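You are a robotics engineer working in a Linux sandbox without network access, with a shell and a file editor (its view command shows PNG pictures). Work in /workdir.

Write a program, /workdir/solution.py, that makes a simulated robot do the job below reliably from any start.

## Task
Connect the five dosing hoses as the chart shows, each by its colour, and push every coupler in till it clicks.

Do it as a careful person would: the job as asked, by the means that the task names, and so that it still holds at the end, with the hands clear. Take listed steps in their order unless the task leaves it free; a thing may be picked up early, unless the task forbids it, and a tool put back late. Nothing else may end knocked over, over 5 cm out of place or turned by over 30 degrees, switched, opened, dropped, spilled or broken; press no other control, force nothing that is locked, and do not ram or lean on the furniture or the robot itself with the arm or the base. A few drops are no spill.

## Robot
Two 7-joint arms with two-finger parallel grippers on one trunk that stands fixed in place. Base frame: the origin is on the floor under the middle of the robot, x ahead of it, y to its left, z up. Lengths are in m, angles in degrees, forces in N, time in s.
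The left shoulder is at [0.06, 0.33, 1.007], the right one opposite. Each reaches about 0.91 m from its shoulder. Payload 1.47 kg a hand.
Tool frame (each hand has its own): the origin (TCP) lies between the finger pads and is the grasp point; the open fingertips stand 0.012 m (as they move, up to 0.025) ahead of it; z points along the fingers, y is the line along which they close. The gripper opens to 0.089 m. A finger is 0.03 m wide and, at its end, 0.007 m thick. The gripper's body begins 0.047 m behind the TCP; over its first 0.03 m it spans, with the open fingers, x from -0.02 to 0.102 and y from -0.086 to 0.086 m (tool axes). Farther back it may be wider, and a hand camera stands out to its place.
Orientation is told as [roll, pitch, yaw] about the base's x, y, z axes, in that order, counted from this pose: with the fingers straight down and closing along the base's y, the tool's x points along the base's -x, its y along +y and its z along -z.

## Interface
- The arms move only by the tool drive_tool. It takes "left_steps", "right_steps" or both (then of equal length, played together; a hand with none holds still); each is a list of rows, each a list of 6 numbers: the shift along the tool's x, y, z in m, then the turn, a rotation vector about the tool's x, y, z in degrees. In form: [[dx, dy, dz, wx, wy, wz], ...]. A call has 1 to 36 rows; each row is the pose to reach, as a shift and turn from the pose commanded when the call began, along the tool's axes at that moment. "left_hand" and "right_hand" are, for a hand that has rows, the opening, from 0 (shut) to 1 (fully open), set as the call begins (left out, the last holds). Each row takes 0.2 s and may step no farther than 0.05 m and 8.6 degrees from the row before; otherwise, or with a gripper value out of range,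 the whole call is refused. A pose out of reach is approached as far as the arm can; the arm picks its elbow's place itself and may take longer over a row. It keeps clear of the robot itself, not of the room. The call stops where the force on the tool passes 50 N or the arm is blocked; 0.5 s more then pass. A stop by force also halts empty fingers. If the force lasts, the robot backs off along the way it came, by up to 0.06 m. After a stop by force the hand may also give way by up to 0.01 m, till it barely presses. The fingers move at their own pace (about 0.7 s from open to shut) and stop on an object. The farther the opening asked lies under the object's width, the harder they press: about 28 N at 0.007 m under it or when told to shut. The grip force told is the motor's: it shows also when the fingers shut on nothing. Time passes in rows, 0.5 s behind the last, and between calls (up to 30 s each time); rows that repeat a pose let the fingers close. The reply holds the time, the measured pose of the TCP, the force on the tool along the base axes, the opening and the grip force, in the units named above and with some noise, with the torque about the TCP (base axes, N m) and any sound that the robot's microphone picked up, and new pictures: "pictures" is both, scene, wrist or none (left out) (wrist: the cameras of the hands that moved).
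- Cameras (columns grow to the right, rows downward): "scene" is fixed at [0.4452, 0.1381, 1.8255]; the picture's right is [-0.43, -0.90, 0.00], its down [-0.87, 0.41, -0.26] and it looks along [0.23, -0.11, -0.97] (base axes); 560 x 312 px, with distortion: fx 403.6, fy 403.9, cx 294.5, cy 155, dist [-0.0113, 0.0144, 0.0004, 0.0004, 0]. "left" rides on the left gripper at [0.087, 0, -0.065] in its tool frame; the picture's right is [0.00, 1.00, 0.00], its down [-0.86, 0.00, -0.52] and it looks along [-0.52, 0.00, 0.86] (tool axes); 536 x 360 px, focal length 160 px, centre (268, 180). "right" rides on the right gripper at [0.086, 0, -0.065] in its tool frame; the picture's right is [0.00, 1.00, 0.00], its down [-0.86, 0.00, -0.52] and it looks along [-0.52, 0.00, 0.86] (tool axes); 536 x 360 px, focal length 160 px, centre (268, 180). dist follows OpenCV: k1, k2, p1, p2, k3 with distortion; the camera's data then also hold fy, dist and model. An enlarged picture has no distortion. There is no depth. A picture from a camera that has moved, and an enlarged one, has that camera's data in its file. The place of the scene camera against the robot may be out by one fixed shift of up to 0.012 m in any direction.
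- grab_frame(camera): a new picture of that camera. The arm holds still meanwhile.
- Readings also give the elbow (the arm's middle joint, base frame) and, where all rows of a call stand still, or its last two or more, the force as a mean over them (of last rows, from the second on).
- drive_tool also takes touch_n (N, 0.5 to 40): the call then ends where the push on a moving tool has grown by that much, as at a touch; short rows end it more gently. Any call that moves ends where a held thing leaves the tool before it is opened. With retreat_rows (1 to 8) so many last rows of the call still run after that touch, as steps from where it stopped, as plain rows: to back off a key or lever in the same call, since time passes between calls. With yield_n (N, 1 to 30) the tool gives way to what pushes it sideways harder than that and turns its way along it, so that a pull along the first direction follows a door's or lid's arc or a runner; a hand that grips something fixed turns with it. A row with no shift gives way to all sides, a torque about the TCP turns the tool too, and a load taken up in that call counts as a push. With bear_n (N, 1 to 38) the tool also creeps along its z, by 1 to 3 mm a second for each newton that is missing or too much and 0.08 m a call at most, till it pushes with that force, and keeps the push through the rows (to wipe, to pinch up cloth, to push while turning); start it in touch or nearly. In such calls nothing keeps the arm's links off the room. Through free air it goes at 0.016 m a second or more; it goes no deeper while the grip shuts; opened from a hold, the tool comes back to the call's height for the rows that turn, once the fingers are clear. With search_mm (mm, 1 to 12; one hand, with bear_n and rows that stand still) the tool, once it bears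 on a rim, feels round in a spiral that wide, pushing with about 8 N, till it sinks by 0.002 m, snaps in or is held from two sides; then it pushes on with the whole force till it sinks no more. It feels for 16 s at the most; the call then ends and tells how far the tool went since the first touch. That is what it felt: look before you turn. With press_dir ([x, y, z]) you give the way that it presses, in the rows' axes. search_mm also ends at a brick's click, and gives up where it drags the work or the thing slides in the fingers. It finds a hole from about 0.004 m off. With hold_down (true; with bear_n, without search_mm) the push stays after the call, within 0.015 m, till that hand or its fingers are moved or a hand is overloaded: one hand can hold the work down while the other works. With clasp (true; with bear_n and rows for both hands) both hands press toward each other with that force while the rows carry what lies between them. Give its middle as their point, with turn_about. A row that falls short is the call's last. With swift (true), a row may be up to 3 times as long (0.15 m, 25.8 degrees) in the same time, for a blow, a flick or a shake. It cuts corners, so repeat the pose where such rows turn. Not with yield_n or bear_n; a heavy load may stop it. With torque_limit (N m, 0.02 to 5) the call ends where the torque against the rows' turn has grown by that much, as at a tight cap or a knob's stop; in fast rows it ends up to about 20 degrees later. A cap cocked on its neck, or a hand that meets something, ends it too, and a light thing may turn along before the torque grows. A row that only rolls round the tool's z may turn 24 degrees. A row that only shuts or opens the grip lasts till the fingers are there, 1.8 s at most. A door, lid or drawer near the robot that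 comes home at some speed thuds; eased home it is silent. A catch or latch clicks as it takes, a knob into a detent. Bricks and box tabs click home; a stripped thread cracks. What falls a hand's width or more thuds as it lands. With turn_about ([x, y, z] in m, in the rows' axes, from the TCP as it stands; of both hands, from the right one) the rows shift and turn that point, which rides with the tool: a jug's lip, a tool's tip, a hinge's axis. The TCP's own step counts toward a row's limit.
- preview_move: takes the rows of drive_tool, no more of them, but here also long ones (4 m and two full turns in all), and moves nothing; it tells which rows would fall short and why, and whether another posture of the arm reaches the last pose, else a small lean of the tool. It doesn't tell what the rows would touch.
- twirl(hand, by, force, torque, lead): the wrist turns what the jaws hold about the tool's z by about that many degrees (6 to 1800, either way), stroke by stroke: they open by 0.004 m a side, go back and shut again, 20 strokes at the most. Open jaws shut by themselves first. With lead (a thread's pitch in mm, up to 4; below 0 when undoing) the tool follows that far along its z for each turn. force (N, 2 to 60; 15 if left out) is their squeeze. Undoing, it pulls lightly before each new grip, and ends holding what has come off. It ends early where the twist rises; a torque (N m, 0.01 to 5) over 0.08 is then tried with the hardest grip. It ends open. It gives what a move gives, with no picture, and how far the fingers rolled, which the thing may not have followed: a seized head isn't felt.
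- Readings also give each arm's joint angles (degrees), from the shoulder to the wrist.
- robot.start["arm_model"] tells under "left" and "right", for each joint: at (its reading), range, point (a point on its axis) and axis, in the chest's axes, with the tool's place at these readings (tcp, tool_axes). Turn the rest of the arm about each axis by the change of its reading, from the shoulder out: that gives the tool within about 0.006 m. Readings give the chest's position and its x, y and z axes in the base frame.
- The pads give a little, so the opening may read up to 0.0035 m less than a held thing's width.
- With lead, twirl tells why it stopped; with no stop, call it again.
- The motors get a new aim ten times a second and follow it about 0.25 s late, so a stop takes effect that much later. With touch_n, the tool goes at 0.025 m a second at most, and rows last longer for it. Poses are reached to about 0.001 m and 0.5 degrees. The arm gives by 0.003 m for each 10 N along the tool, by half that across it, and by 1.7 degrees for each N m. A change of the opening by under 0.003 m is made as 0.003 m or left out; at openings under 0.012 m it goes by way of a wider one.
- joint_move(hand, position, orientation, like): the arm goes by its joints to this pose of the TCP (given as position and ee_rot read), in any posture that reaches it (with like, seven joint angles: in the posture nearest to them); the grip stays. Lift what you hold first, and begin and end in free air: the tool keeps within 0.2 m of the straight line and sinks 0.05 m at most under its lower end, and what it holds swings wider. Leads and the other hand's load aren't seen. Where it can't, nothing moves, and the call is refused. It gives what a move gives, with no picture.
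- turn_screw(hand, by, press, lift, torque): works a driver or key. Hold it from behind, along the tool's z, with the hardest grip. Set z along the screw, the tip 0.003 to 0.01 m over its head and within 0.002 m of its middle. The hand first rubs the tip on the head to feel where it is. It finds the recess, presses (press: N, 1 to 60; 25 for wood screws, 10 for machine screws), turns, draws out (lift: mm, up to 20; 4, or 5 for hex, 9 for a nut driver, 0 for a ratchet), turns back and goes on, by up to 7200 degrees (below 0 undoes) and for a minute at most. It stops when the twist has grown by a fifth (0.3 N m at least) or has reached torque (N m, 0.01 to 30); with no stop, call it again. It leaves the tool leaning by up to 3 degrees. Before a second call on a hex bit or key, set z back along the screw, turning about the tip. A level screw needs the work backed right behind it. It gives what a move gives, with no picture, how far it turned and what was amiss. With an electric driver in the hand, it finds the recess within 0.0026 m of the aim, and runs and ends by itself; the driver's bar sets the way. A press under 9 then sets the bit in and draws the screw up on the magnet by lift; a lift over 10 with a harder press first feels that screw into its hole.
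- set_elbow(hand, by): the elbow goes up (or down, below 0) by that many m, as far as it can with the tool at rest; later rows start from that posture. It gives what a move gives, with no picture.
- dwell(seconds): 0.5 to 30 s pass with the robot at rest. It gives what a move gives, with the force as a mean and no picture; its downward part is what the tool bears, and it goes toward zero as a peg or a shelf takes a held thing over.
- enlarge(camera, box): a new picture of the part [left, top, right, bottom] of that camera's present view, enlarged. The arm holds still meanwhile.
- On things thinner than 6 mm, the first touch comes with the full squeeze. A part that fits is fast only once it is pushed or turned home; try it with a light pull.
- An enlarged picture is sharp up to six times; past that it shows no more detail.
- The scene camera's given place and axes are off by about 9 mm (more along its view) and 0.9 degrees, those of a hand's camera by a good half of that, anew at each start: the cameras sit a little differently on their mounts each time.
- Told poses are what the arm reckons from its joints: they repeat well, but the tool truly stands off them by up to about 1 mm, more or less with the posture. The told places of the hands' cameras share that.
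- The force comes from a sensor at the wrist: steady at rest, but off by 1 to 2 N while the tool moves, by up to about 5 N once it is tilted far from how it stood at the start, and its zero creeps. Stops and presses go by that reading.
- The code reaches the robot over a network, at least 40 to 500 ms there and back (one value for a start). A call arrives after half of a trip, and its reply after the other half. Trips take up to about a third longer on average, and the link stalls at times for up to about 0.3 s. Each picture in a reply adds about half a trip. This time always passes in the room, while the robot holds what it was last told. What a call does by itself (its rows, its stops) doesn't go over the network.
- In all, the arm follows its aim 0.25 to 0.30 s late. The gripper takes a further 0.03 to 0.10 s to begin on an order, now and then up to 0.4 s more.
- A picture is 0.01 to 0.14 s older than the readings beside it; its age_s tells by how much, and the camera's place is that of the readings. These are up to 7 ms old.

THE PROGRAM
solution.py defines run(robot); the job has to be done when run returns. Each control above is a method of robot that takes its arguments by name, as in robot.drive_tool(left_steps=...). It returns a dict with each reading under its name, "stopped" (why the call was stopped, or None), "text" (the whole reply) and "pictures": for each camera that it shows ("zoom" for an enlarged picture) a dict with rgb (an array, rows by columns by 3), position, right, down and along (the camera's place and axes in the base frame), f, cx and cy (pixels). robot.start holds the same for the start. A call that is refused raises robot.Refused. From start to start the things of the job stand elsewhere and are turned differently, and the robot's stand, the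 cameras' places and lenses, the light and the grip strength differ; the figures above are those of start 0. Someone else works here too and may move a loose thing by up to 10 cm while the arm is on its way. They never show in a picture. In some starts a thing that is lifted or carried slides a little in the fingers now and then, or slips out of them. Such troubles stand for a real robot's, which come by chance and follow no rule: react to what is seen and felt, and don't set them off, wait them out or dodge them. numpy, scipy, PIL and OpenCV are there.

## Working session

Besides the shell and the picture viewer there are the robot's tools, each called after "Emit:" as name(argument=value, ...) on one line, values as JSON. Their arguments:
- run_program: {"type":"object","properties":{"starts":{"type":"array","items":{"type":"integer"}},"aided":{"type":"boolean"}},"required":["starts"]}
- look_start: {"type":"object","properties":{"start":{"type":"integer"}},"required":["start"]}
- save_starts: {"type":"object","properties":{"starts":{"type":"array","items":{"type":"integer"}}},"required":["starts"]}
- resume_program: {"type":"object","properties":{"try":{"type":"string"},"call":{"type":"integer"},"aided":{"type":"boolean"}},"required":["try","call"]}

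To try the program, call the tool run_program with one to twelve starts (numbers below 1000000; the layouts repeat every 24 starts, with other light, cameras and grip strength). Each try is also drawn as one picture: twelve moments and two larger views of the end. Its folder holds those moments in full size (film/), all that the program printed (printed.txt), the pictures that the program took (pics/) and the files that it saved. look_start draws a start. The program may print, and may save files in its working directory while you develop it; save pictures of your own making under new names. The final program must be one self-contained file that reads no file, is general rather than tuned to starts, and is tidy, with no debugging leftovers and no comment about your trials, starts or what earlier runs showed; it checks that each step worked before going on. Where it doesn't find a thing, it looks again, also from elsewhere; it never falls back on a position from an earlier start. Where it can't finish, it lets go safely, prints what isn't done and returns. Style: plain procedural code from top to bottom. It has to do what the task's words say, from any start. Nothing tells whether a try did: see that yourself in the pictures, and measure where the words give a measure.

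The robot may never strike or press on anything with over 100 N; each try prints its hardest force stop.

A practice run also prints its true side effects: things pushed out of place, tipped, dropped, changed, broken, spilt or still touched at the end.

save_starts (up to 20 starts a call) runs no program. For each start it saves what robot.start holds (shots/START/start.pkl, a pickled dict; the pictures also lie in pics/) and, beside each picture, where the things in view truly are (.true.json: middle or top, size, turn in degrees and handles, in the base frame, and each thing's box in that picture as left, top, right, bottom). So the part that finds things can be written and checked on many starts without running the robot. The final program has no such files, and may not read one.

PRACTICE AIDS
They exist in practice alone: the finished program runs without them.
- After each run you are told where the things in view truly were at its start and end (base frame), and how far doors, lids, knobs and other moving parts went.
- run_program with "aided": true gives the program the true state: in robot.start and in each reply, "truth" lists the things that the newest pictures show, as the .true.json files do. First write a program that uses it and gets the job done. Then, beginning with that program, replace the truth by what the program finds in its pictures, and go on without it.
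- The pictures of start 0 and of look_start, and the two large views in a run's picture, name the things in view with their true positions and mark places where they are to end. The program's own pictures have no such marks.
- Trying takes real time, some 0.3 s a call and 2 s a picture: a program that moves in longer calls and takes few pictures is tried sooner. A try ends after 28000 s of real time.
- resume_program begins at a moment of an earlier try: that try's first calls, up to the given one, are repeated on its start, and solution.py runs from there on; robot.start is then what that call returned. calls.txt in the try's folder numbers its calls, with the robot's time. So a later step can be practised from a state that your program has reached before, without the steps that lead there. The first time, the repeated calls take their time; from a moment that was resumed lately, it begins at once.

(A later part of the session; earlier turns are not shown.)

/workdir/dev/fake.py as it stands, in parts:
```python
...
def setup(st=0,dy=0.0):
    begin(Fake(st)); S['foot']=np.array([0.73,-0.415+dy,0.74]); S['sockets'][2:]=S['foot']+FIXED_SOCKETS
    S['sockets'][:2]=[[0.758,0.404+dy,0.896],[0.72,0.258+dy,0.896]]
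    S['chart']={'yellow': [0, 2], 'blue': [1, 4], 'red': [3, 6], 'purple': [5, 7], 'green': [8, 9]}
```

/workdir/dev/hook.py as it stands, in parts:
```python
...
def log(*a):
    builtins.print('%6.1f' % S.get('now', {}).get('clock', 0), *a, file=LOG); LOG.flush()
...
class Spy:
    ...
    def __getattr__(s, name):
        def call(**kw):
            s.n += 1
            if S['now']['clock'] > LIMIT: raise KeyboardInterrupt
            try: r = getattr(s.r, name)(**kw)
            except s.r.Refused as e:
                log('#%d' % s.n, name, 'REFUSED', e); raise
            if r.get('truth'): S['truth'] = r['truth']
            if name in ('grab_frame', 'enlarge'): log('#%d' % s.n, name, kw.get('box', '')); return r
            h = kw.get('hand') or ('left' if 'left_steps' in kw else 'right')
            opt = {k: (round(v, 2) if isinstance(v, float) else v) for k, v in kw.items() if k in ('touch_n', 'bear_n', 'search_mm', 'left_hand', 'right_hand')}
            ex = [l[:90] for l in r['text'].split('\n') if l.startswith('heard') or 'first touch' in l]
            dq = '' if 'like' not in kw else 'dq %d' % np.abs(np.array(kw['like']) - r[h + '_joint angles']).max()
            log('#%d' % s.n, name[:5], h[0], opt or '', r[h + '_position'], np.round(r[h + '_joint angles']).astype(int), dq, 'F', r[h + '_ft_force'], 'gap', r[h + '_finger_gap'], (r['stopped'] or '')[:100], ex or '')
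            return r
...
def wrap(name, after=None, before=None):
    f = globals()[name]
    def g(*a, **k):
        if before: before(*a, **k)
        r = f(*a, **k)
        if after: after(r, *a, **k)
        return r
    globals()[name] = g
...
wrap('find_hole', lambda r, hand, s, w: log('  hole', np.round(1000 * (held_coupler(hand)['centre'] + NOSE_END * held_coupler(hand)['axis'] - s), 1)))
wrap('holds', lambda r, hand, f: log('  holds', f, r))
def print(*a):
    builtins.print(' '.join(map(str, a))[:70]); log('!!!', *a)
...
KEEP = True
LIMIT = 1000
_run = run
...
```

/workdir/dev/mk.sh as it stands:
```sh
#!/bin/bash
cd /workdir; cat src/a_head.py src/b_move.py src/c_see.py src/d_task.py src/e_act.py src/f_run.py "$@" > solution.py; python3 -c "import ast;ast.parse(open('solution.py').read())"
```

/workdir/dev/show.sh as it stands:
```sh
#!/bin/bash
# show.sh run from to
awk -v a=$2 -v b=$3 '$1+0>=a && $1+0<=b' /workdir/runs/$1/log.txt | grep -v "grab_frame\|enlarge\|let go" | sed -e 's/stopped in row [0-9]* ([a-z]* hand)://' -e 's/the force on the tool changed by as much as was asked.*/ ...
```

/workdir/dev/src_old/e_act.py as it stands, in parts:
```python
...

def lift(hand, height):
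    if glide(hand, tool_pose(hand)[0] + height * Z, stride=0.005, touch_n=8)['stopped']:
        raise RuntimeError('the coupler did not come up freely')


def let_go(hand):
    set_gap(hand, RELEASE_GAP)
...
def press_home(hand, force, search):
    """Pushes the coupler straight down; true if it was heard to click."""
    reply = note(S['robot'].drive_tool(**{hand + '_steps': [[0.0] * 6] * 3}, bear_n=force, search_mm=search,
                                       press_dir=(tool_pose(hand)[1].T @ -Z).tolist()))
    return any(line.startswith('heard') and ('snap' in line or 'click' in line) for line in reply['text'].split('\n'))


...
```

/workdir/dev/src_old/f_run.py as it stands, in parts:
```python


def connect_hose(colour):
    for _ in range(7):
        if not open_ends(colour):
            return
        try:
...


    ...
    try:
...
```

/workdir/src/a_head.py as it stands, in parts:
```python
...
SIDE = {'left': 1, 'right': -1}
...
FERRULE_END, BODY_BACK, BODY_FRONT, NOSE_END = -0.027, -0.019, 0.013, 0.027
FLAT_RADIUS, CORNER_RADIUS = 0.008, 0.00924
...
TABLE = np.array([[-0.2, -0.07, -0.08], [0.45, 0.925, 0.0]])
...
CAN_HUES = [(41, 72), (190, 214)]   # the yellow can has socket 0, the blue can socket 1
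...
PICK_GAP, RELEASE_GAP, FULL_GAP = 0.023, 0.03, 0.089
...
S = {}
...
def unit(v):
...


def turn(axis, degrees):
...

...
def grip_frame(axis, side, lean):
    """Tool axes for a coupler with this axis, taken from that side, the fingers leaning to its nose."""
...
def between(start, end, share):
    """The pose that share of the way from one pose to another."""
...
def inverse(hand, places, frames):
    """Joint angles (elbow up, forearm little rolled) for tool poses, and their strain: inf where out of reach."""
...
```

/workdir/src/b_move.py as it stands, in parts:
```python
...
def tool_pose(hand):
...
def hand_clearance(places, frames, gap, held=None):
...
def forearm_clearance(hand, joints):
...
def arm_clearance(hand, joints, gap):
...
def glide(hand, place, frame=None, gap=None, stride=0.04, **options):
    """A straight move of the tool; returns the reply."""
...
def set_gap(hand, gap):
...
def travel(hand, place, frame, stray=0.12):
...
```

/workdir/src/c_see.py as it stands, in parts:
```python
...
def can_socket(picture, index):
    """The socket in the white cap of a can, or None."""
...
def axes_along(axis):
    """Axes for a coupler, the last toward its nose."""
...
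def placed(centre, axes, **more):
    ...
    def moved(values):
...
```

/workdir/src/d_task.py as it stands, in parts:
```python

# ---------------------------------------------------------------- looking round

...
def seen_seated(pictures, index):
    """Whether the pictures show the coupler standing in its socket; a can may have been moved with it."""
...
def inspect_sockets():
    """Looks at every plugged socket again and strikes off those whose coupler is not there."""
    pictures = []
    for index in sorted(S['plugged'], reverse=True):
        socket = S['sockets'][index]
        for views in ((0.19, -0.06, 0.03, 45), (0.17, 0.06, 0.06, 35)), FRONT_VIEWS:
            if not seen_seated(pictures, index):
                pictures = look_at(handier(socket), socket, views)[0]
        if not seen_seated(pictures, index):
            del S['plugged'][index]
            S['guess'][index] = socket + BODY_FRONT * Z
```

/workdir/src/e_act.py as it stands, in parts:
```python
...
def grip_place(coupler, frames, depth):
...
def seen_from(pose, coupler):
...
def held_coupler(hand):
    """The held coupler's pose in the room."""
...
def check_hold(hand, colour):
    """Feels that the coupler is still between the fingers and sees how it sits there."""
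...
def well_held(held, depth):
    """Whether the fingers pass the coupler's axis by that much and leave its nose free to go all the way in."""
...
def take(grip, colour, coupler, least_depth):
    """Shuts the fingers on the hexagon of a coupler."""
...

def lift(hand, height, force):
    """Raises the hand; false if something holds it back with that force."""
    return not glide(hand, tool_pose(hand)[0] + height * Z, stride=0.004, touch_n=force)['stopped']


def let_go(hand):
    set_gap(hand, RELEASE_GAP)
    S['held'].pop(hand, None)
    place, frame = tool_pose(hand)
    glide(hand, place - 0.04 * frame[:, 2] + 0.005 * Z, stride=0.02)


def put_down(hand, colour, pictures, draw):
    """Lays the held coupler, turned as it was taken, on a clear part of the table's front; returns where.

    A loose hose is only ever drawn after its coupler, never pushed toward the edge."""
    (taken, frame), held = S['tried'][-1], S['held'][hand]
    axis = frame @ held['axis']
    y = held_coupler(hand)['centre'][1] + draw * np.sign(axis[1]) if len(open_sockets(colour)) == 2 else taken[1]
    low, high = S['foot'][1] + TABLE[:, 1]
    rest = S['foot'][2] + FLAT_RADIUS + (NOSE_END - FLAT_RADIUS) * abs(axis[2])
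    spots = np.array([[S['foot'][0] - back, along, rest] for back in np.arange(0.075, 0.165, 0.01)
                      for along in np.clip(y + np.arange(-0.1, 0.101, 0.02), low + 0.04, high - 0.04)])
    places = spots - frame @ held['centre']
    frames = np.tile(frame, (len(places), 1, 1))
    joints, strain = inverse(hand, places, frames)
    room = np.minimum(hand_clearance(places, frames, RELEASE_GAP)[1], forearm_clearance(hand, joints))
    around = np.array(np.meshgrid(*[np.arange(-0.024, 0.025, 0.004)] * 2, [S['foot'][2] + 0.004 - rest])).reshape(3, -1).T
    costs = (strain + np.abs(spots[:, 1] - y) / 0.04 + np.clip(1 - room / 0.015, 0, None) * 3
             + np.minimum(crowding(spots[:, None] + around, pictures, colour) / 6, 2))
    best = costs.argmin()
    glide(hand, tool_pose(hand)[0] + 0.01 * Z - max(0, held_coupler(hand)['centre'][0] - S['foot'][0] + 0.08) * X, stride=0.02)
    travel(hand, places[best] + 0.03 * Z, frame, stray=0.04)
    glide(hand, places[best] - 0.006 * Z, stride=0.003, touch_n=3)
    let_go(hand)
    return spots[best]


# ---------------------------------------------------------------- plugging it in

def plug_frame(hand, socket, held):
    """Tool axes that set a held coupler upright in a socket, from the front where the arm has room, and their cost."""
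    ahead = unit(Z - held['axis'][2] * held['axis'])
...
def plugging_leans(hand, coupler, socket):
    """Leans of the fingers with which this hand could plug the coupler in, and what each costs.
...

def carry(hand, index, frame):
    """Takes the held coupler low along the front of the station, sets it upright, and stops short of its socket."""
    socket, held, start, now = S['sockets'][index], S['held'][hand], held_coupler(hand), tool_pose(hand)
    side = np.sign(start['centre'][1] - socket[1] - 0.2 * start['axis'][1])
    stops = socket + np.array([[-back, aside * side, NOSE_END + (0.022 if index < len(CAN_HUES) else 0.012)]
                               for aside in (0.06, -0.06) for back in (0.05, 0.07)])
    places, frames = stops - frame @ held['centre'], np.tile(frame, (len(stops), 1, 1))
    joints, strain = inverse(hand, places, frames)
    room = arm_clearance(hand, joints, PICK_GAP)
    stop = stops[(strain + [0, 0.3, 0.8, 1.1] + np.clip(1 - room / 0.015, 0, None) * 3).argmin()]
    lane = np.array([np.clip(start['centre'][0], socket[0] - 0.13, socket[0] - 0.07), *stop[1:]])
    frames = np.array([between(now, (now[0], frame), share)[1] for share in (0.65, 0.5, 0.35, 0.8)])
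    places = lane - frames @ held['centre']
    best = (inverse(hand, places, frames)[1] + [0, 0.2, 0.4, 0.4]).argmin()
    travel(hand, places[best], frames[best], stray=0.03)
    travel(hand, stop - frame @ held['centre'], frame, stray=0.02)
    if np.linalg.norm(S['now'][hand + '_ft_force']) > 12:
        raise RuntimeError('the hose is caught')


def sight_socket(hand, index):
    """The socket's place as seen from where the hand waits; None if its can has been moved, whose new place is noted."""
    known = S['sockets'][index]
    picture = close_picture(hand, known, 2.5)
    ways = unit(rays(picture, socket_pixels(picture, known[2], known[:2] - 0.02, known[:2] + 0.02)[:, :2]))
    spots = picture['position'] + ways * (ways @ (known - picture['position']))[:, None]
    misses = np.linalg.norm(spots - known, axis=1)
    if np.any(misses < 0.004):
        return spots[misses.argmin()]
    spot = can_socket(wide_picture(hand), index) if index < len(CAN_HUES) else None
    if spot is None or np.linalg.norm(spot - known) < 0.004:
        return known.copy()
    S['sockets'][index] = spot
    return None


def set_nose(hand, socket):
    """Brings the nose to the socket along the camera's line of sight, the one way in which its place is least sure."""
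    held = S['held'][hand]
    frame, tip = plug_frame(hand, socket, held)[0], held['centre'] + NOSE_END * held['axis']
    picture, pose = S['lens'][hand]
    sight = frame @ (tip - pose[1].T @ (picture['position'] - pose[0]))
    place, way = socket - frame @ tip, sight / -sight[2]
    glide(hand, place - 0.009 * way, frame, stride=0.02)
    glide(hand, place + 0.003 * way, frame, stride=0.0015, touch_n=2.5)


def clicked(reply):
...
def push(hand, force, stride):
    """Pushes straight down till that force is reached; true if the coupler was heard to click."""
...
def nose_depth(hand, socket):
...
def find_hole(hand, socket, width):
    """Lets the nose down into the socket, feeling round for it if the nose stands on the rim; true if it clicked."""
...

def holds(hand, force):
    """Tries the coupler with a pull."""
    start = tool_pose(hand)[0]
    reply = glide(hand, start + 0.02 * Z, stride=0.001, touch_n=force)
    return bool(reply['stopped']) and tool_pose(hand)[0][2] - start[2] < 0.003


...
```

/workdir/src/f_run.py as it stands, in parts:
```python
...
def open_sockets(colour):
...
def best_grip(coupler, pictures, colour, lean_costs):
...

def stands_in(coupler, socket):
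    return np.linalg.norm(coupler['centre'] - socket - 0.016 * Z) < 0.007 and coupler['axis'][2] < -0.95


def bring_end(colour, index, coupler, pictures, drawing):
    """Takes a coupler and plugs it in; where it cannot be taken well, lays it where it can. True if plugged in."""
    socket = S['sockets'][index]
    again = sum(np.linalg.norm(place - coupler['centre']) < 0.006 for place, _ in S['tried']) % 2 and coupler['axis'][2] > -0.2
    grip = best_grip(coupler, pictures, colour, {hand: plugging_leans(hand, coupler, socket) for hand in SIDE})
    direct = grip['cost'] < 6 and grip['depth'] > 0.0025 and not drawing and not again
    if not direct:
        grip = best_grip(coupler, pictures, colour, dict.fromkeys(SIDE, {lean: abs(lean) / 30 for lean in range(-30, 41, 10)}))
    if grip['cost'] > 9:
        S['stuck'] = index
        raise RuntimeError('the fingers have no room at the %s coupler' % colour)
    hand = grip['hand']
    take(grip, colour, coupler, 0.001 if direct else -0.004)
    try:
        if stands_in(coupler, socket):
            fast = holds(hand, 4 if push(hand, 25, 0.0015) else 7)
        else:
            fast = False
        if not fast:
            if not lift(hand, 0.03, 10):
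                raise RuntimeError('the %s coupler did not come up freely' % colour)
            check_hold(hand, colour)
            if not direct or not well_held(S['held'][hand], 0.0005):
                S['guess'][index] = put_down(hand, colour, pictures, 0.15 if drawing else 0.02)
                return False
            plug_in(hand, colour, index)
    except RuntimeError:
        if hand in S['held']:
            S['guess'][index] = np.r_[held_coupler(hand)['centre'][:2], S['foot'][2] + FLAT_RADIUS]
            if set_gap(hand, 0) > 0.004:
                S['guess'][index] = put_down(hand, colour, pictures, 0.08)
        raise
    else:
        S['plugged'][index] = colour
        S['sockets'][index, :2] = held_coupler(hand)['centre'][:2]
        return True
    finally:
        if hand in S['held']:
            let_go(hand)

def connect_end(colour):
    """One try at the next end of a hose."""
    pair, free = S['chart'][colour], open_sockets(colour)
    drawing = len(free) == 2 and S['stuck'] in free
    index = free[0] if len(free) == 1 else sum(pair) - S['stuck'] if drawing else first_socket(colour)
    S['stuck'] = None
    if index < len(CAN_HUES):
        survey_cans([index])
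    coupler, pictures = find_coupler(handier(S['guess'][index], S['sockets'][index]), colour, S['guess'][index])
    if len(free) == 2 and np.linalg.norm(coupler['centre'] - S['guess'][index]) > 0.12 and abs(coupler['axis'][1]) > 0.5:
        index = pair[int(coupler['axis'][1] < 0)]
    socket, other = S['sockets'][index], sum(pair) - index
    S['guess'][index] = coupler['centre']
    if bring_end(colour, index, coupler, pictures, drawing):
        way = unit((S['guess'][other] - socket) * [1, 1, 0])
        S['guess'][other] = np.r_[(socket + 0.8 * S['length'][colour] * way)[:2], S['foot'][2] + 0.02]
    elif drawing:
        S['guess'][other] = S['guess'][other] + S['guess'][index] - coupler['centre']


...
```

```bash
cd /workdir; cat > dev/t32.py <<'EOF'
import re,sys,glob,numpy as np,json
num=lambda s:[float(x) for x in re.findall(r'-?\d+\.?\d*',s)]
for f in sorted(glob.glob(sys.argv[1]+'*/log.txt')):
    L=open(f).read().split('\n'); seen={}; out=[]
    for k,l in enumerate(L):
        if '=== END' in l:
            c=l.split()[3]; g=np.array(num(l[l.index('[['):])).reshape(2,3)
            m=next((x for x in L[k:k+60] if 'measure' in x),None)
            if not m: continue
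            p=np.array(num(m[m.index('['):])[:3])
            if c not in seen:
                d=(p-g)[np.linalg.norm(p-g,axis=1).argmin()]; out.append('%s moved(%d,%d)'%(c[:3],d[0]*1e3,d[1]*1e3)); seen[c]=1
            else: out.append('(%.2f %.2f)'%(p[0],p[2]))
    print(f[5:16],' '.join(out[:19]))
EOF
python3 dev/t32.py runs/013; python3 dev/t32.py runs/016; grep -h '!!!' runs/013_start1[12]/log.txt | cut -c1-90 | grep -v "can is no" | head -12
```

```text
013_start0/ pur moved(0,-3) (0.62 0.76) (0.64 0.76) red moved(0,1) (0.65 0.76) blu moved(0,2) (0.60 0.75) (0.60 0.75) (0.60 0.75) (0.60 0.75) (0.60 0.75) (0.60 0.75) yel moved(0,2) (0.64 0.75) (0.62 0.76) (0.71 0.75) (0.66 0.75) (0.62 0.75) (0.57 0.75)
013_start11 pur moved(0,-3) (0.59 0.76) (0.73 0.81) (0.64 0.76) red moved(-3,5) (0.67 0.79) yel moved(0,0) (0.64 0.75) (0.64 0.75) (0.66 0.76) (0.73 0.86) (0.73 0.87) (0.73 0.89) gre moved(0,-1) (0.65 0.75) (0.66 0.75) (0.64 0.75) (0.68 0.77) blu moved(1,3)
013_start12 red moved(0,1) (0.60 0.76) pur moved(-1,0) (0.58 0.75) (0.62 0.76) blu moved(5,-7) (0.65 0.75) (0.65 0.75) (0.63 0.75) yel moved(0,2) (0.64 0.75) (0.67 0.74) (0.67 0.75) (0.64 0.75) (0.64 0.75) (0.64 0.75) gre moved(1,-1) (0.71 0.81) (0.68 0.77)
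013_start8/ red moved(-1,2) (0.60 0.75) (0.61 0.76) pur moved(0,-2) (0.58 0.75) (0.58 0.75) (0.59 0.75) (0.61 0.75) (0.60 0.76) blu moved(1,0) (0.59 0.75) (0.63 0.75) (0.60 0.75) gre moved(2,2) (0.71 0.80) (0.71 0.80) (0.71 0.80) (0.71 0.80) (0.71 0.80)
016_start0/ gre moved(0,3) (0.75 0.81) yel moved(0,1) (0.67 0.76) blu moved(0,2) (0.65 0.75) red moved(0,2) (0.65 0.76) pur moved(-1,-2) (0.67 0.76)
016_start11 gre moved(-1,0) (0.65 0.75) (0.63 0.75) (0.65 0.77) blu moved(0,0) (0.66 0.75) (0.67 0.75) (0.65 0.75) yel moved(0,0) (0.62 0.75) (0.63 0.75) (0.67 0.76) red moved(0,2) (0.65 0.76) pur moved(0,-2) (0.67 0.76) (0.61 0.76)
016_start12 gre moved(1,-1) (0.74 0.80) yel moved(0,3) (0.67 0.76) blu moved(0,2) (0.65 0.75) pur moved(-1,0) (0.68 0.76) (0.66 0.76) red moved(0,2) (0.65 0.76)
016_start21 gre moved(0,4) (0.65 0.75) (0.79 0.79) yel moved(0,1) (0.67 0.76) blu moved(0,2) (0.66 0.75) pur moved(0,-4) (0.68 0.76) (0.66 0.76) red moved(0,1) (0.65 0.76)
016_start5/ gre moved(0,-4) (0.76 0.81) yel moved(0,0) (0.67 0.76) blu moved(0,2) (0.66 0.75) red moved(0,3) (0.65 0.76) pur moved(0,-4) (0.67 0.76)
016_start8/ gre moved(0,1) yel moved(0,2) (0.63 0.75) (0.62 0.75) (0.61 0.75) (0.67 0.76) blu moved(0,4) (0.60 0.75) (0.59 0.75) (0.59 0.75) (0.60 0.75) (0.65 0.75) pur moved(0,-2) (0.68 0.76) red moved(0,3) (0.67 0.76)
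  96.3 !!! purple hose: the right arm met something: stopped (right hand): the held thing 
 538.5 !!! yellow hose: the yellow coupler is not between the fingers
 638.2 !!! yellow hose: no loose yellow coupler was found
 696.1 !!! yellow hose: no loose yellow coupler was found
 754.4 !!! yellow hose: no loose yellow coupler was found
 760.6 !!! green hose: the fingers have no room at the green coupler
 921.1 !!! blue hose: the fingers have no room at the blue coupler
 947.2 !!! blue hose: the fingers met something beside the blue coupler
 956.4 !!! blue hose: the fingers have no room at the blue coupler
 982.6 !!! blue hose: the fingers met something beside the blue coupler
 990.8 !!! blue hose: the fingers have no room at the blue coupler
1014.2 !!! blue hose: the fingers met something beside the blue coupler
```

```bash
cd /workdir; h() { dev/show.sh "$@" | grep -v "joint\|leans\|spots" | sed -e 's/\[[- 0-9]*\] F/F/' | cut -c1-125; echo; }; h 016_start8 560 700 | grep "measure\|grip left\|held\|touch_n': 3\|put down\|!!!" | head -24; h 016_start11 500 640 | grep -B7 "come up"
```

```text
 561.5 #478 drive l {'touch_n': 3} [0.6002, 0.1193, 0.7734] F [-1.3, 0.3, 1.2] gap 0.0231 TOUCH
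 565.2 !!! blue hose: the fingers met something beside the blue coupler
 575.7 measure blue [0.5993 0.1329 0.7477] [-0.05 1. 0.01] edges 30 match 0.92 err [ 0.3 -0.1 -0.3] tilt 91/90
 575.7 grip left cost 2.98 depth 0.005 lean 10 z [-0.01 0.17 -0.98]
 575.7 grip left cost 2.27 depth 0.005 lean -10 z [ 0.01 -0.17 -0.98]
 585.1 #495 drive l {'touch_n': 3} [0.5995, 0.1273, 0.7729] F [-0.2, 0.2, 1.6] gap 0.0231 TOUCH
 591.0 held [-0.0104 0.0004 0.0244] lean -10.2 moved [-1.1 0.4 1.3] short 0.0086 edges 35 match 0.70 err [-0.8 -0.4 -1.1] til
 594.4 #501 drive l {'touch_n': 3} [0.5876, 0.1483, 0.7732] F [0.0, 0.0, 1.2] gap 0.0185 TOUCH
 600.4 put down at [0.5865 0.1536 0.7487]
 609.3 measure blue [0.5867 0.1539 0.7477] [-0.06 1. 0.01] edges 29 match 0.92 err [-0.3 -0.1 -0.3] tilt 90/90
 609.3 grip left cost 2.13 depth 0.005 lean 10 z [-0.01 0.17 -0.98]
 617.0 #519 drive l {'touch_n': 3} [0.5879, 0.14, 0.7732] F [-0.8, 0.2, 0.8] gap 0.0231 TOUCH
 620.5 !!! blue hose: the fingers met something beside the blue coupler
 630.4 measure blue [0.5872 0.1538 0.7475] [-0.06 1. 0.01] edges 28 match 0.91 err [ 0.2 -0.2 -0.5] tilt 91/90
 630.4 grip left cost 3.06 depth 0.005 lean 10 z [-0.01 0.17 -0.98]
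 630.4 grip left cost 1.71 depth 0.007 lean 0 z [-0. -0. -1.]
 639.5 #536 drive l {'touch_n': 3} [0.5871, 0.1446, 0.771] F [0.0, 0.2, 0.9] gap 0.0231 TOUCH
 645.7 held [-0.0101 0.0002 0.0243] lean -0.3 moved [-1. 0.2 1.9] short 0.0081 edges 29 match 0.72 err [-0.7 0.3 -1.3] tilt 9
 649.1 #542 drive l {'touch_n': 3} [0.5974, 0.2048, 0.7712] F [0.1, 0.3, 0.4] gap 0.0185 TOUCH
 655.2 put down at [0.5965 0.2143 0.7487]
 663.6 measure blue [0.5966 0.214 0.7481] [-0.07 1. 0.01] edges 34 match 0.90 err [-0.4 0. 0.1] tilt 91/90
 663.6 grip left cost 1.02 depth 0.005 lean 10 z [-0.01 0.17 -0.98]
 671.3 #560 drive l {'touch_n': 3} [0.598, 0.2014, 0.7676] F [-0.6, 0.3, 0.3] gap 0.0231 TOUCH
 677.7 held [-0.009 0.0004 0.0213] lean 10.1 moved [-0.5 0.4 0.3] short 0.0065 edges 28 match 0.81 err [-0.9 -0.7 -0.2] tilt 
```

```bash
cd /workdir; cat > dev/sub.py <<'EOF'
def sub(p,*pairs):
    s=open(p).read()
    for a,b in pairs:
        if isinstance(a,tuple):
            i=s.index(a[0]); j=s.index(a[1],i) if a[1] else len(s); s=s[:i]+b+s[j:]
        else:
            assert s.count(a)==1,(p,a,s.count(a))
            s=s.replace(a,b)
    open(p,'w').write(s)
EOF
python3 - <<'EOF'
exec(open('dev/sub.py').read())
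sub('src/e_act.py',
(('def lift(hand','def let_go'),'''def lift(hand, height):
    if glide(hand, tool_pose(hand)[0] + height * Z, stride=0.004, touch_n=20)['stopped']:
        raise RuntimeError('the coupler did not come up with the fingers')


'''),
(('def put_down(','# ------------------------------------------------'),'''def put_down(hand, colour, pictures, draw):
    """Lays the held coupler, turned as it was taken, on a clear part of the table's front; returns where.

    A loose hose is drawn after its coupler rather than pushed, and one that is plugged in is left slack."""
    (taken, frame), held, centre = S['tried'][-1], S['held'][hand], held_coupler(hand)['centre']
    axis = frame @ held['axis']
    fixed = [S['sockets'][index] for index in S['chart'][colour] if index in S['plugged']]
    way = np.sign(fixed[0][1] - taken[1] if fixed else axis[1])
    y = taken[1] if fixed else centre[1] + draw * way
    low, high = S['foot'][1] + TABLE[:, 1]
    rest = S['foot'][2] + FLAT_RADIUS + (NOSE_END - FLAT_RADIUS) * abs(axis[2])
    spots = np.array([[S['foot'][0] - back, along, rest] for back in np.arange(0.075, 0.165, 0.01)
                      for along in np.clip(y + way * np.arange(-0.04, 0.121, 0.02), low + 0.04, high - 0.04)])
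    places, frames = spots - frame @ held['centre'], np.tile(frame, (len(spots), 1, 1))
    from_above = np.tile(grip_frame(axis, Z - 0.01 * X, 10), (len(spots), 1, 1))
    joints, strain = inverse(hand, places, frames)
    room = np.min([hand_clearance(places, frames, RELEASE_GAP)[1], forearm_clearance(hand, joints),
                   hand_clearance(grip_place(dict(centre=spots, axis=axis), from_above, 0.005), from_above, PICK_GAP)[1]], 0)
    around = np.array(np.meshgrid(*[np.arange(-0.024, 0.025, 0.004)] * 2, [S['foot'][2] + 0.004 - rest])).reshape(3, -1).T
    costs = (strain + np.abs(spots[:, 1] - y) / 0.05 + np.clip(1 - room / 0.012, 0, None) * 3
             + np.minimum(crowding(spots[:, None] + around, pictures, colour) / 4, 2.5))
    best = costs.argmin()
    glide(hand, tool_pose(hand)[0] + 0.01 * Z - max(0, centre[0] - S['foot'][0] + 0.08) * X, stride=0.02)
    travel(hand, places[best] + 0.03 * Z, frame, stray=0.04)
    glide(hand, places[best] - 0.006 * Z, stride=0.003, touch_n=3)
    let_go(hand)
    return spots[best]


'''),
(('def carry(','def sight_socket'),'''def carry(hand, index, upright, slant):
    """Takes the held coupler low along the front of the station, sets it nearly upright, and stops short of its socket.

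    It slants toward its hose and toward the front, so that a free end swings out over the open table."""
    socket, held, start, now = S['sockets'][index], S['held'][hand], held_coupler(hand), tool_pose(hand)
    side = np.sign(start['centre'][1] - socket[1] - 0.2 * start['axis'][1])
    slanted = turn(unit([0.87 * np.sign(start['axis'][1]), -0.5, 0]), slant) @ upright
    height = NOSE_END + (0.022 if index < len(CAN_HUES) else 0.012)
    options = [(socket + [-back, aside * side, height], frame, 15 * (back - 0.05) + 0.8 * (aside < 0) + extra)
               for aside in (0.06, -0.06) for back in (0.05, 0.07) for frame, extra in ((slanted, 0), (upright, 1.5))]
    stops, frames, costs = (np.array(column) for column in zip(*options))
    joints, strain = inverse(hand, stops - frames @ held['centre'], frames)
    best = (costs + strain + np.clip(1 - arm_clearance(hand, joints, PICK_GAP) / 0.015, 0, None) * 3).argmin()
    stop, frame = stops[best], frames[best]
    lane = np.array([np.clip(start['centre'][0], socket[0] - 0.13, socket[0] - 0.07), *stop[1:]])
    frames = np.array([between(now, (now[0], frame), share)[1] for share in (0.65, 0.5, 0.35, 0.8)])
    places = lane - frames @ held['centre']
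    best = (inverse(hand, places, frames)[1] + [0, 0.2, 0.4, 0.4]).argmin()
    travel(hand, places[best], frames[best], stray=0.03)
    travel(hand, stop - frame @ held['centre'], frame, stray=0.02)
    if np.linalg.norm(S['now'][hand + '_ft_force']) > 12:
        raise RuntimeError('the hose is caught')


'''),
("    glide(hand, place + 0.003 * way, frame, stride=0.0015, touch_n=2.5)\n",
 "    idle = S['now'][hand + '_ft_force'][2]\n    glide(hand, place + 0.003 * way, frame, stride=0.0015, touch_n=2.5)\n    return idle\n"),
('''the one way in which its place is least sure."""''','''the one way in which its place is least sure.

    Returns the upward force that the wrist read just before the touch."""'''),
(('def holds(',None),'''def press_home(hand, socket):
    """Pushes a coupler whose nose is in the socket; true if it clicked. A fresh grip lets one that binds right itself."""
    if nose_depth(hand, socket) < 0.003:
        return False
    if push(hand, 25, 0.0015):
        return True
    if nose_depth(hand, socket) > 0.007:
        set_gap(hand, 0.022)
        set_gap(hand, 0)
    return push(hand, 32, 0.0015)


def holds(hand, idle):
    """Tries the coupler with a light pull, unless the hand pulls on it already."""
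    start, pull = tool_pose(hand)[0], max(0.0, idle - S['now'][hand + '_ft_force'][2])
    if pull > 2.5:
        return True
    reply = glide(hand, start + 0.02 * Z, stride=0.001, touch_n=4 - pull)
    return bool(reply['stopped']) and tool_pose(hand)[0][2] - start[2] < 0.003


def plug_in(hand, colour, index):
    for _ in range(3):
        frame, cost = plug_frame(hand, S['sockets'][index], S['held'][hand])
        if cost > 6:
            raise RuntimeError('the %s arm has no room at the socket with this grip' % hand)
        carry(hand, index, frame, 12 if len(open_sockets(colour)) == 2 else 0)
        socket = sight_socket(hand, index)
        if socket is not None:
            break
    else:
        raise RuntimeError('the can does not stay in its place')
    for width in (5, 7, 10):
        check_hold(hand, colour)
        if not well_held(S['held'][hand], -0.002):
            raise RuntimeError('the %s coupler has slid in the fingers' % colour)
        idle = set_nose(hand, socket)
        if (find_hole(hand, socket, width) or press_home(hand, socket)) and holds(hand, idle):
            S['plugged'][index] = colour
            S['sockets'][index, :2] = (socket[:2] + held_coupler(hand)['centre'][:2]) / 2
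            return let_go(hand)
        lift(hand, max(0.002, nose_depth(hand, socket) + 0.012))
    raise RuntimeError('the %s coupler did not click in' % colour)
'''))
sub('src/f_run.py',
(('def stands_in','def connect_end'),'''def bring_end(colour, index, coupler, pictures, drawing):
    """Takes a coupler and plugs it in; where it cannot be taken well, lays it where it can."""
    tries_here = sum(np.linalg.norm(place - coupler['centre']) < 0.006 for place, _ in S['tried'])
    grip = best_grip(coupler, pictures, colour, {hand: plugging_leans(hand, coupler, S['sockets'][index]) for hand in SIDE})
    direct = grip['cost'] < 6 and grip['depth'] > 0.0025 and not drawing and tries_here % 2 == 0
    if not direct:
        grip = best_grip(coupler, pictures, colour, dict.fromkeys(SIDE, {lean: abs(lean) / 30 for lean in range(-30, 41, 10)}))
    if grip['cost'] > 9:
        S['stuck'] = index
        raise RuntimeError('the fingers have no room at the %s coupler' % colour)
    hand = grip['hand']
    take(grip, colour, coupler, 0.001 if direct else -0.004)
    try:
        lift(hand, 0.03)
        check_hold(hand, colour)
        if direct and well_held(S['held'][hand], 0.0005):
            plug_in(hand, colour, index)
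        else:
            S['guess'][index] = put_down(hand, colour, pictures, 0.15 if drawing else 0.02)
    except RuntimeError:
        if hand in S['held']:
            S['guess'][index] = np.r_[held_coupler(hand)['centre'][:2], S['foot'][2] + FLAT_RADIUS]
            if set_gap(hand, 0) > 0.004:
                S['guess'][index] = put_down(hand, colour, pictures, 0.08)
        raise
    finally:
        if hand in S['held']:
            let_go(hand)


'''),
("    if bring_end(colour, index, coupler, pictures, drawing):\n        way = unit((S['guess'][other] - socket) * [1, 1, 0])\n        S['guess'][other] = np.r_[(socket + 0.8 * S['length'][colour] * way)[:2], S['foot'][2] + 0.02]",
 "    bring_end(colour, index, coupler, pictures, drawing)\n    if index in S['plugged']:\n        way = unit((S['guess'][other] - socket) * [1, 1, 0])\n        S['guess'][other] = np.r_[(socket + 0.8 * S['length'][colour] * way)[:2], S['foot'][2] + 0.02]"),
)
sub('src/d_task.py',
("        if not seen_seated(pictures, index):\n            del",
 "        empty = index >= len(CAN_HUES) or any(can_socket(picture, index) is not None for picture in pictures)\n        if empty and not seen_seated(pictures, index):\n            del"),
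('''strikes off those whose coupler is not there."""''','''strikes off those whose coupler is not there.

    A coupler hardly shows against a can of its own colour, so there the socket must be seen to be empty."""'''))
sub('dev/hook.py',("wrap('holds', lambda r, hand, f: log('  holds', f, r))","wrap('holds', lambda r, hand, f: log('  holds', f, r))"),("LIMIT = 1000","LIMIT = 1100"))
EOF
dev/mk.sh dev/hook.py; python3 - <<'EOF'
exec(open('/workdir/dev/lib.py').read()); exec(open('/workdir/dev/fake.py').read())
crowding=lambda points,p,c: np.zeros(len(points))
setup(8,-0.1)
for hand,idx,c,ax in (('right',9,[0.62,-0.537,0.748],-Y),('left',0,[0.635,0.33,0.748],Y),('right',7,[0.58,-0.01,0.748],-Y)):
    cp=placed(np.array(c),axes_along(ax)); g=best_grip(cp,None,'green',{hand:plugging_leans(hand,cp,S['sockets'][idx])})
    S['robot'].verbose=False; travel(hand,grip_place(cp,g['frame'],g['depth'])+0.03*Z,g['frame']); S['robot'].verbose=True
    S['now'][hand+'_finger_gap']=0.018; S['now'][hand+'_ft_force']=[0,0,0]; S['tried'].append((cp['centre'],g['frame']))
    S['held'][hand]=seen_from((grip_place(cp,g['frame'],g['depth']),g['frame']),cp)
    carry(hand,idx,plug_frame(hand,S['sockets'][idx],S['held'][hand])[0],12); print('tail',-held_coupler(hand)['axis'],held_coupler(hand)['centre'])
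    S['robot'].verbose=False; print(put_down(hand,'green',None,0.08))
EOF
```

```text
   jm right [ 0.613 -0.488  0.832] [-20  20   0 130 -26  -1 -61] room 0.030
   jm right [ 0.605 -0.452  0.867] [-31  27   3 139 -40 -46 -24] room 0.062
   jm right [ 0.659 -0.45   0.859] [-11  55   0 123  -1 -85  -9] room 0.040
tail [-0.1036  0.1803  0.9781] [ 0.68   -0.455   0.8493]
[ 0.625 -0.535  0.748]
   jm left [0.628 0.28  0.88 ] [  5  12  -1 129 -15  10 -49] room 0.024
   jm left [0.621 0.243 0.963] [  2   6   2 143 -18 -26 -21] room 0.050
   jm left [0.687 0.242 0.955] [ 15  38   0 126  17 -71 -15] room 0.044
tail [-0.1036 -0.1803  0.9781] [0.708 0.244 0.945]
[0.635 0.324 0.748]
   jm right [ 0.583 -0.155  0.82 ] [ 18  18   0 132 -11   4 -41] room 0.029
   jm right [ 0.585 -0.313  0.842] [ -6  26   1 149 -15 -53 -32] room 0.038
   jm right [ 0.659 -0.311  0.834] [  6  59   2 122  13 -88 -11] room 0.017
tail [-0.1036  0.1803  0.9781] [ 0.68   -0.315   0.8243]
[ 0.635 -0.395  0.748]
```

```bash
cd /workdir && ls && wc -l src/*.py solution.py && cat src/a_head.py src/f_run.py
```

```text
dev
pics
runs
shots
solution.py
src
start0
v
   136 src/a_head.py
   155 src/b_move.py
   403 src/c_see.py
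   158 src/d_task.py
   307 src/e_act.py
   121 src/f_run.py
  1390 solution.py
  2670 total
"""Connects the five dosing hoses as the chart shows and pushes every coupler home."""
from functools import lru_cache

import cv2
import numpy as np
from scipy import ndimage
from scipy.optimize import least_squares
from scipy.spatial.transform import Rotation as Rot

X, Y, Z = np.eye(3)
SIDE = {'left': 1, 'right': -1}
TOOL_DOWN = np.diag([-1.0, 1.0, -1.0])
HUES = {'yellow': (41, 72), 'blue': (211, 236), 'red': (-18, 11), 'purple': (252, 292), 'green': (115, 162)}

# A coupler, along its axis from its middle toward the nose: hose, ferrule, coloured hexagon, nose.
FERRULE_END, BODY_BACK, BODY_FRONT, NOSE_END = -0.027, -0.019, 0.013, 0.027
FLAT_RADIUS, CORNER_RADIUS = 0.008, 0.00924
HEXAGON = [(BODY_BACK, 0.0055), (-0.0149, CORNER_RADIUS), (0.0115, CORNER_RADIUS), (BODY_FRONT, 0.0078)]
ROUND_RIMS = [(FERRULE_END, 0.003), (FERRULE_END, 0.0042), (BODY_BACK, 0.0048), (BODY_FRONT, 0.0036), (0.0261, 0.0031)]
PROFILE = np.array(ROUND_RIMS[:3] + HEXAGON + ROUND_RIMS[3:4] + [(0.025, 0.0036), (NOSE_END, 0.002), (NOSE_END, 0)])

# The fixed sockets from left to right (pump, injector block, water point), measured from the foot of the
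# water point, and the solid parts of the dosing station as boxes in the same measure.
FIXED_SOCKETS = np.array([[-0.004, y, 0.0703] for y in (0.541, 0.469, 0.381, 0.309)]
                         + [[0.0, y, 0.0453] for y in (0.193, 0.140, 0.087)] + [[0.0, 0.0, 0.0703]])
TABLE = np.array([[-0.2, -0.07, -0.08], [0.45, 0.925, 0.0]])
FIXTURES = np.array([
    [[-0.040, 0.265, 0.0], [0.106, 0.585, 0.070]],    # pump
    [[0.035, 0.305, 0.0], [0.106, 0.545, 0.095]],     # its rotors
    [[-0.035, 0.060, 0.0], [0.025, 0.220, 0.045]],    # injector block
    [[0.025, 0.085, 0.0], [0.090, 0.195, 0.035]],     # its pipes
    [[-0.017, -0.012, 0.0], [0.017, 0.012, 0.070]],   # water point
    [[-0.012, -0.017, 0.0], [0.012, 0.017, 0.070]],
    [[0.130, -0.070, 0.0], [0.450, 0.600, 0.400]],    # room for the chart's stand
    [[-0.250, 0.930, -0.5], [0.450, 1.500, 0.190]],   # the machine beside the table
])
CAN_HUES = [(41, 72), (190, 214)]   # the yellow can has socket 0, the blue can socket 1
CAN_HEIGHT = 0.156
CAN_BOXES = np.array([[[-0.034, -0.058, -0.156], [0.125, 0.058, -0.020]], [[-0.024, -0.024, -0.03], [0.024, 0.024, 0.0]],
                      [[0.030, -0.025, -0.03], [0.125, 0.025, 0.012]]])
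PLUGGED_BOX = np.array([[-0.009, -0.009, 0.0], [0.009, 0.009, 0.055]])

# Pairs of places to look from: back, aside and up from the point looked at, and the pitch of the tool.
FRONT_VIEWS = (0.17, -0.07, 0.10, 26), (0.11, 0.07, 0.16, 22)
TOP_VIEWS = (0.13, -0.07, 0.16, 22), (0.02, 0.04, 0.22, 20)

FINGER_END = 0.025
PICK_GAP, RELEASE_GAP, FULL_GAP = 0.023, 0.03, 0.089
GRIP_OFFSET = 0.009   # the middle of a held coupler lies this far ahead of the middle of the pads

# What is known so far: the robot's latest readings, the cameras' offsets, sockets, hoses.
S = {}


# ---------------------------------------------------------------- geometry

def unit(v):
    v = np.asarray(v, float)
    return v / np.linalg.norm(v, axis=-1, keepdims=True)


def turn(axis, degrees):
    return Rot.from_rotvec(np.multiply.outer(np.radians(degrees), axis)).as_matrix()


def angle_between(a, b):
    return np.degrees(np.arccos(np.clip(np.sum(unit(a) * unit(b), -1), -1, 1)))


def tool_frame(roll, pitch, yaw):
    return Rot.from_euler('xyz', [roll, pitch, yaw], degrees=True).as_matrix() @ TOOL_DOWN


def grip_frame(axis, side, lean):
    """Tool axes for a coupler with this axis, taken from that side, the fingers leaning to its nose."""
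    side = unit(side - np.dot(side, axis) * axis)
    cos, sin = np.cos(np.radians(lean)), np.sin(np.radians(lean))
    x, z = -axis * cos - side * sin, axis * sin - side * cos
    return np.column_stack([x, np.cross(z, x), z])


def between(start, end, share):
    """The pose that share of the way from one pose to another."""
    swing = Rot.from_matrix(start[1].T @ end[1]).as_rotvec()
    return start[0] + share * (end[0] - start[0]), start[1] @ Rot.from_rotvec(share * swing).as_matrix()


def swing_between(a, b):
    return np.degrees(Rot.from_matrix(a.T @ b).magnitude())


# ---------------------------------------------------------------- the arms

def forward(hand, joints):
    """TCP places, tool axes, joint points and joint axes for rows of joint angles."""
    model = S['arm_model'][hand]
    change = np.radians(np.atleast_2d(joints) - model['at'])
    rot, shift = np.tile(np.eye(3), (len(change), 1, 1)), np.tile(S['chest'], (len(change), 1))
    points, axes = [], []
    for point, axis, angle in zip(np.array(model['point']), unit(model['axis']), change.T[:, :, None, None]):
        points.append(rot @ point + shift)
        axes.append(rot @ axis)
        skew = np.cross(np.eye(3), axis)
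        rot = rot @ (np.eye(3) + np.sin(angle) * skew + (1 - np.cos(angle)) * skew @ skew)
        shift = points[-1] - rot @ point
    return rot @ model['tcp'] + shift, rot @ np.transpose(model['tool_axes']), np.stack(points, 1), np.stack(axes, 1)


def joint_limits(hand):
    low, high = np.transpose(S['arm_model'][hand]['range']) + [[4], [-4]]
    return np.maximum(low, [-120, -90, -80, 25, -85, -180, -180]), np.minimum(high, [120, 110, 80, 168, 85, 180, 180])


def inverse(hand, places, frames):
    """Joint angles (elbow up, forearm little rolled) for tool poses, and their strain: inf where out of reach."""
    places, frames = np.reshape(places, (-1, 3)), np.reshape(frames, (-1, 3, 3))
    count = len(places)
    places, frames = np.tile(places, (2, 1)), np.tile(frames, (2, 1, 1))
    joints = np.repeat([[0.0, 20, 0, 100, 0, 55, 0], [0.0, 30, 0, 115, 0, -35, 0]], count, 0)
    low, high = joint_limits(hand)
    for left in np.linspace(1, 0, 40):
        place, frame, points, axes = forward(hand, joints)
        miss = np.hstack([places - place, 0.3 * Rot.from_matrix(frames @ frame.transpose(0, 2, 1)).as_rotvec()])
        slope = np.concatenate([np.cross(axes, place[:, None] - points), 0.3 * axes], 2)
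        pull = (np.array([0, 0, 1, 0, 0.6, 0, 0]) * (0.08 * left ** 3 + 1e-4)) ** 2
        push = np.einsum('nij,nj->ni', slope, miss) - pull * np.radians(joints)
        slope[((joints <= low) & (push < 0)) | ((joints >= high) & (push > 0))] = 0
        push = np.einsum('nij,nj->ni', slope, miss) - pull * np.radians(joints)
        stiffness = slope @ slope.transpose(0, 2, 1) + np.diag(pull + 1e-4 * (left + 0.02))
        step = np.degrees(np.linalg.solve(stiffness, push[..., None])[..., 0])
        joints = np.clip(joints + step / np.maximum(1, np.abs(step).max(1, keepdims=True) / 25), low, high)
    strain = (joints[:, 2] / 60) ** 2 + (joints[:, 4] / 80) ** 2
    strain += (np.clip(1 - np.minimum(joints - low, high - joints) / 15, 0, 1) ** 2).sum(1)
    strain[np.linalg.norm(miss, axis=1) > 0.001] = np.inf
    best = strain.reshape(2, count).argmin(0) * count + np.arange(count)
    return joints[best], strain[best]


# ---------------------------------------------------------------- the job

def open_sockets(colour):
    return [index for index in S['chart'][colour] if index not in S['plugged']]


def first_socket(colour):
    """The socket to begin with: the one for which the rest of the hose is drawn after, not pushed ahead."""
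    def cost(index, other, side):
        rest = S['sockets'][index, 1] + side * 0.78 * S['length'][colour]
        low, high = S['foot'][1] + TABLE[:, 1]
        shove, overhang = max(0, side * (rest - S['guess'][other][1])), max(0, low + 0.05 - rest, rest - high + 0.05)
        return shove + 3 * overhang + 0.8 * max(0, S['guess'][index][0] - S['foot'][0] + 0.11)

    left, right = S['chart'][colour]
    return left if cost(left, right, -1) < cost(right, left, 1) else right


def best_grip(coupler, pictures, colour, lean_costs):
    grips = [plan_grip(hand, coupler, pictures, colour, leans) for hand, leans in lean_costs.items() if leans]
    return min(grips, key=lambda grip: grip['cost'], default=dict(cost=np.inf))


def bring_end(colour, index, coupler, pictures, drawing):
    """Takes a coupler and plugs it in; where it cannot be taken well, lays it where it can."""
    tries_here = sum(np.linalg.norm(place - coupler['centre']) < 0.006 for place, _ in S['tried'])
    grip = best_grip(coupler, pictures, colour, {hand: plugging_leans(hand, coupler, S['sockets'][index]) for hand in SIDE})
    direct = grip['cost'] < 6 and grip['depth'] > 0.0025 and not drawing and tries_here % 2 == 0
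    if not direct:
        grip = best_grip(coupler, pictures, colour, dict.fromkeys(SIDE, {lean: abs(lean) / 30 for lean in range(-30, 41, 10)}))
    if grip['cost'] > 9:
        S['stuck'] = index
        raise RuntimeError('the fingers have no room at the %s coupler' % colour)
    hand = grip['hand']
    take(grip, colour, coupler, 0.001 if direct else -0.004)
    try:
        lift(hand, 0.03)
        check_hold(hand, colour)
        if direct and well_held(S['held'][hand], 0.0005):
            plug_in(hand, colour, index)
        else:
            S['guess'][index] = put_down(hand, colour, pictures, 0.15 if drawing else 0.02)
    except RuntimeError:
        if hand in S['held']:
            S['guess'][index] = np.r_[held_coupler(hand)['centre'][:2], S['foot'][2] + FLAT_RADIUS]
            if set_gap(hand, 0) > 0.004:
                S['guess'][index] = put_down(hand, colour, pictures, 0.08)
        raise
    finally:
        if hand in S['held']:
            let_go(hand)


def connect_end(colour):
    """One try at the next end of a hose."""
    pair, free = S['chart'][colour], open_sockets(colour)
    drawing = len(free) == 2 and S['stuck'] in free
    index = free[0] if len(free) == 1 else sum(pair) - S['stuck'] if drawing else first_socket(colour)
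    S['stuck'] = None
    if index < len(CAN_HUES):
        survey_cans([index])
    coupler, pictures = find_coupler(handier(S['guess'][index], S['sockets'][index]), colour, S['guess'][index])
    if len(free) == 2 and np.linalg.norm(coupler['centre'] - S['guess'][index]) > 0.12 and abs(coupler['axis'][1]) > 0.5:
        index = pair[int(coupler['axis'][1] < 0)]
    socket, other = S['sockets'][index], sum(pair) - index
    S['guess'][index] = coupler['centre']
    bring_end(colour, index, coupler, pictures, drawing)
    if index in S['plugged']:
        way = unit((S['guess'][other] - socket) * [1, 1, 0])
        S['guess'][other] = np.r_[(socket + 0.8 * S['length'][colour] * way)[:2], S['foot'][2] + 0.02]
    elif drawing:
        S['guess'][other] = S['guess'][other] + S['guess'][index] - coupler['centre']


def connect_hose(colour):
    for _ in range(7):
        if not open_sockets(colour):
            return
        try:
            connect_end(colour)
        except RuntimeError as trouble:
            print('%s hose: %s' % (colour, trouble))


def hose_order():
    """First the hose whose sockets lie closest together, as its free end swings over the others; then back to front."""
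    colours = sorted(S['chart'], key=lambda colour: -sum(S['guess'][index][0] for index in S['chart'][colour]))
    first = min(colours, key=lambda colour: np.ptp(S['sockets'][S['chart'][colour], 1]))
    return sorted(colours, key=lambda colour: colour != first)


def begin(robot):
    S.clear()
    S.update(robot=robot, now=dict(robot.start), arm_model=robot.start['arm_model'], plugged={}, cast={}, lens={},
             chest=np.array(robot.start['chest position']), sockets=np.full((10, 3), np.nan), held={}, guess={},
             length={}, tried=[], stuck=None, chart=None, mount={hand: np.zeros(6) for hand in SIDE})


def run(robot):
    begin(robot)
    try:
        pictures = survey_station()
        survey_hoses(pictures + survey_cans(range(len(CAN_HUES))))
        order = hose_order()
        for _ in range(2):
            for colour in order:
                connect_hose(colour)
            inspect_sockets()
            if len(S['plugged']) == len(S['sockets']):
                break
    except (RuntimeError, robot.Refused) as trouble:
        print('Stopped: %s' % trouble)
    for hand in SIDE:
        try:
            park(hand)
        except (RuntimeError, robot.Refused) as trouble:
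            print('The %s hand was not drawn back: %s' % (hand, trouble))
    undone = [colour for colour in HUES if not S['chart'] or open_sockets(colour)]
    print('Not fully connected: %s.' % ', '.join(undone) if undone else 'All five hoses are connected.')
```

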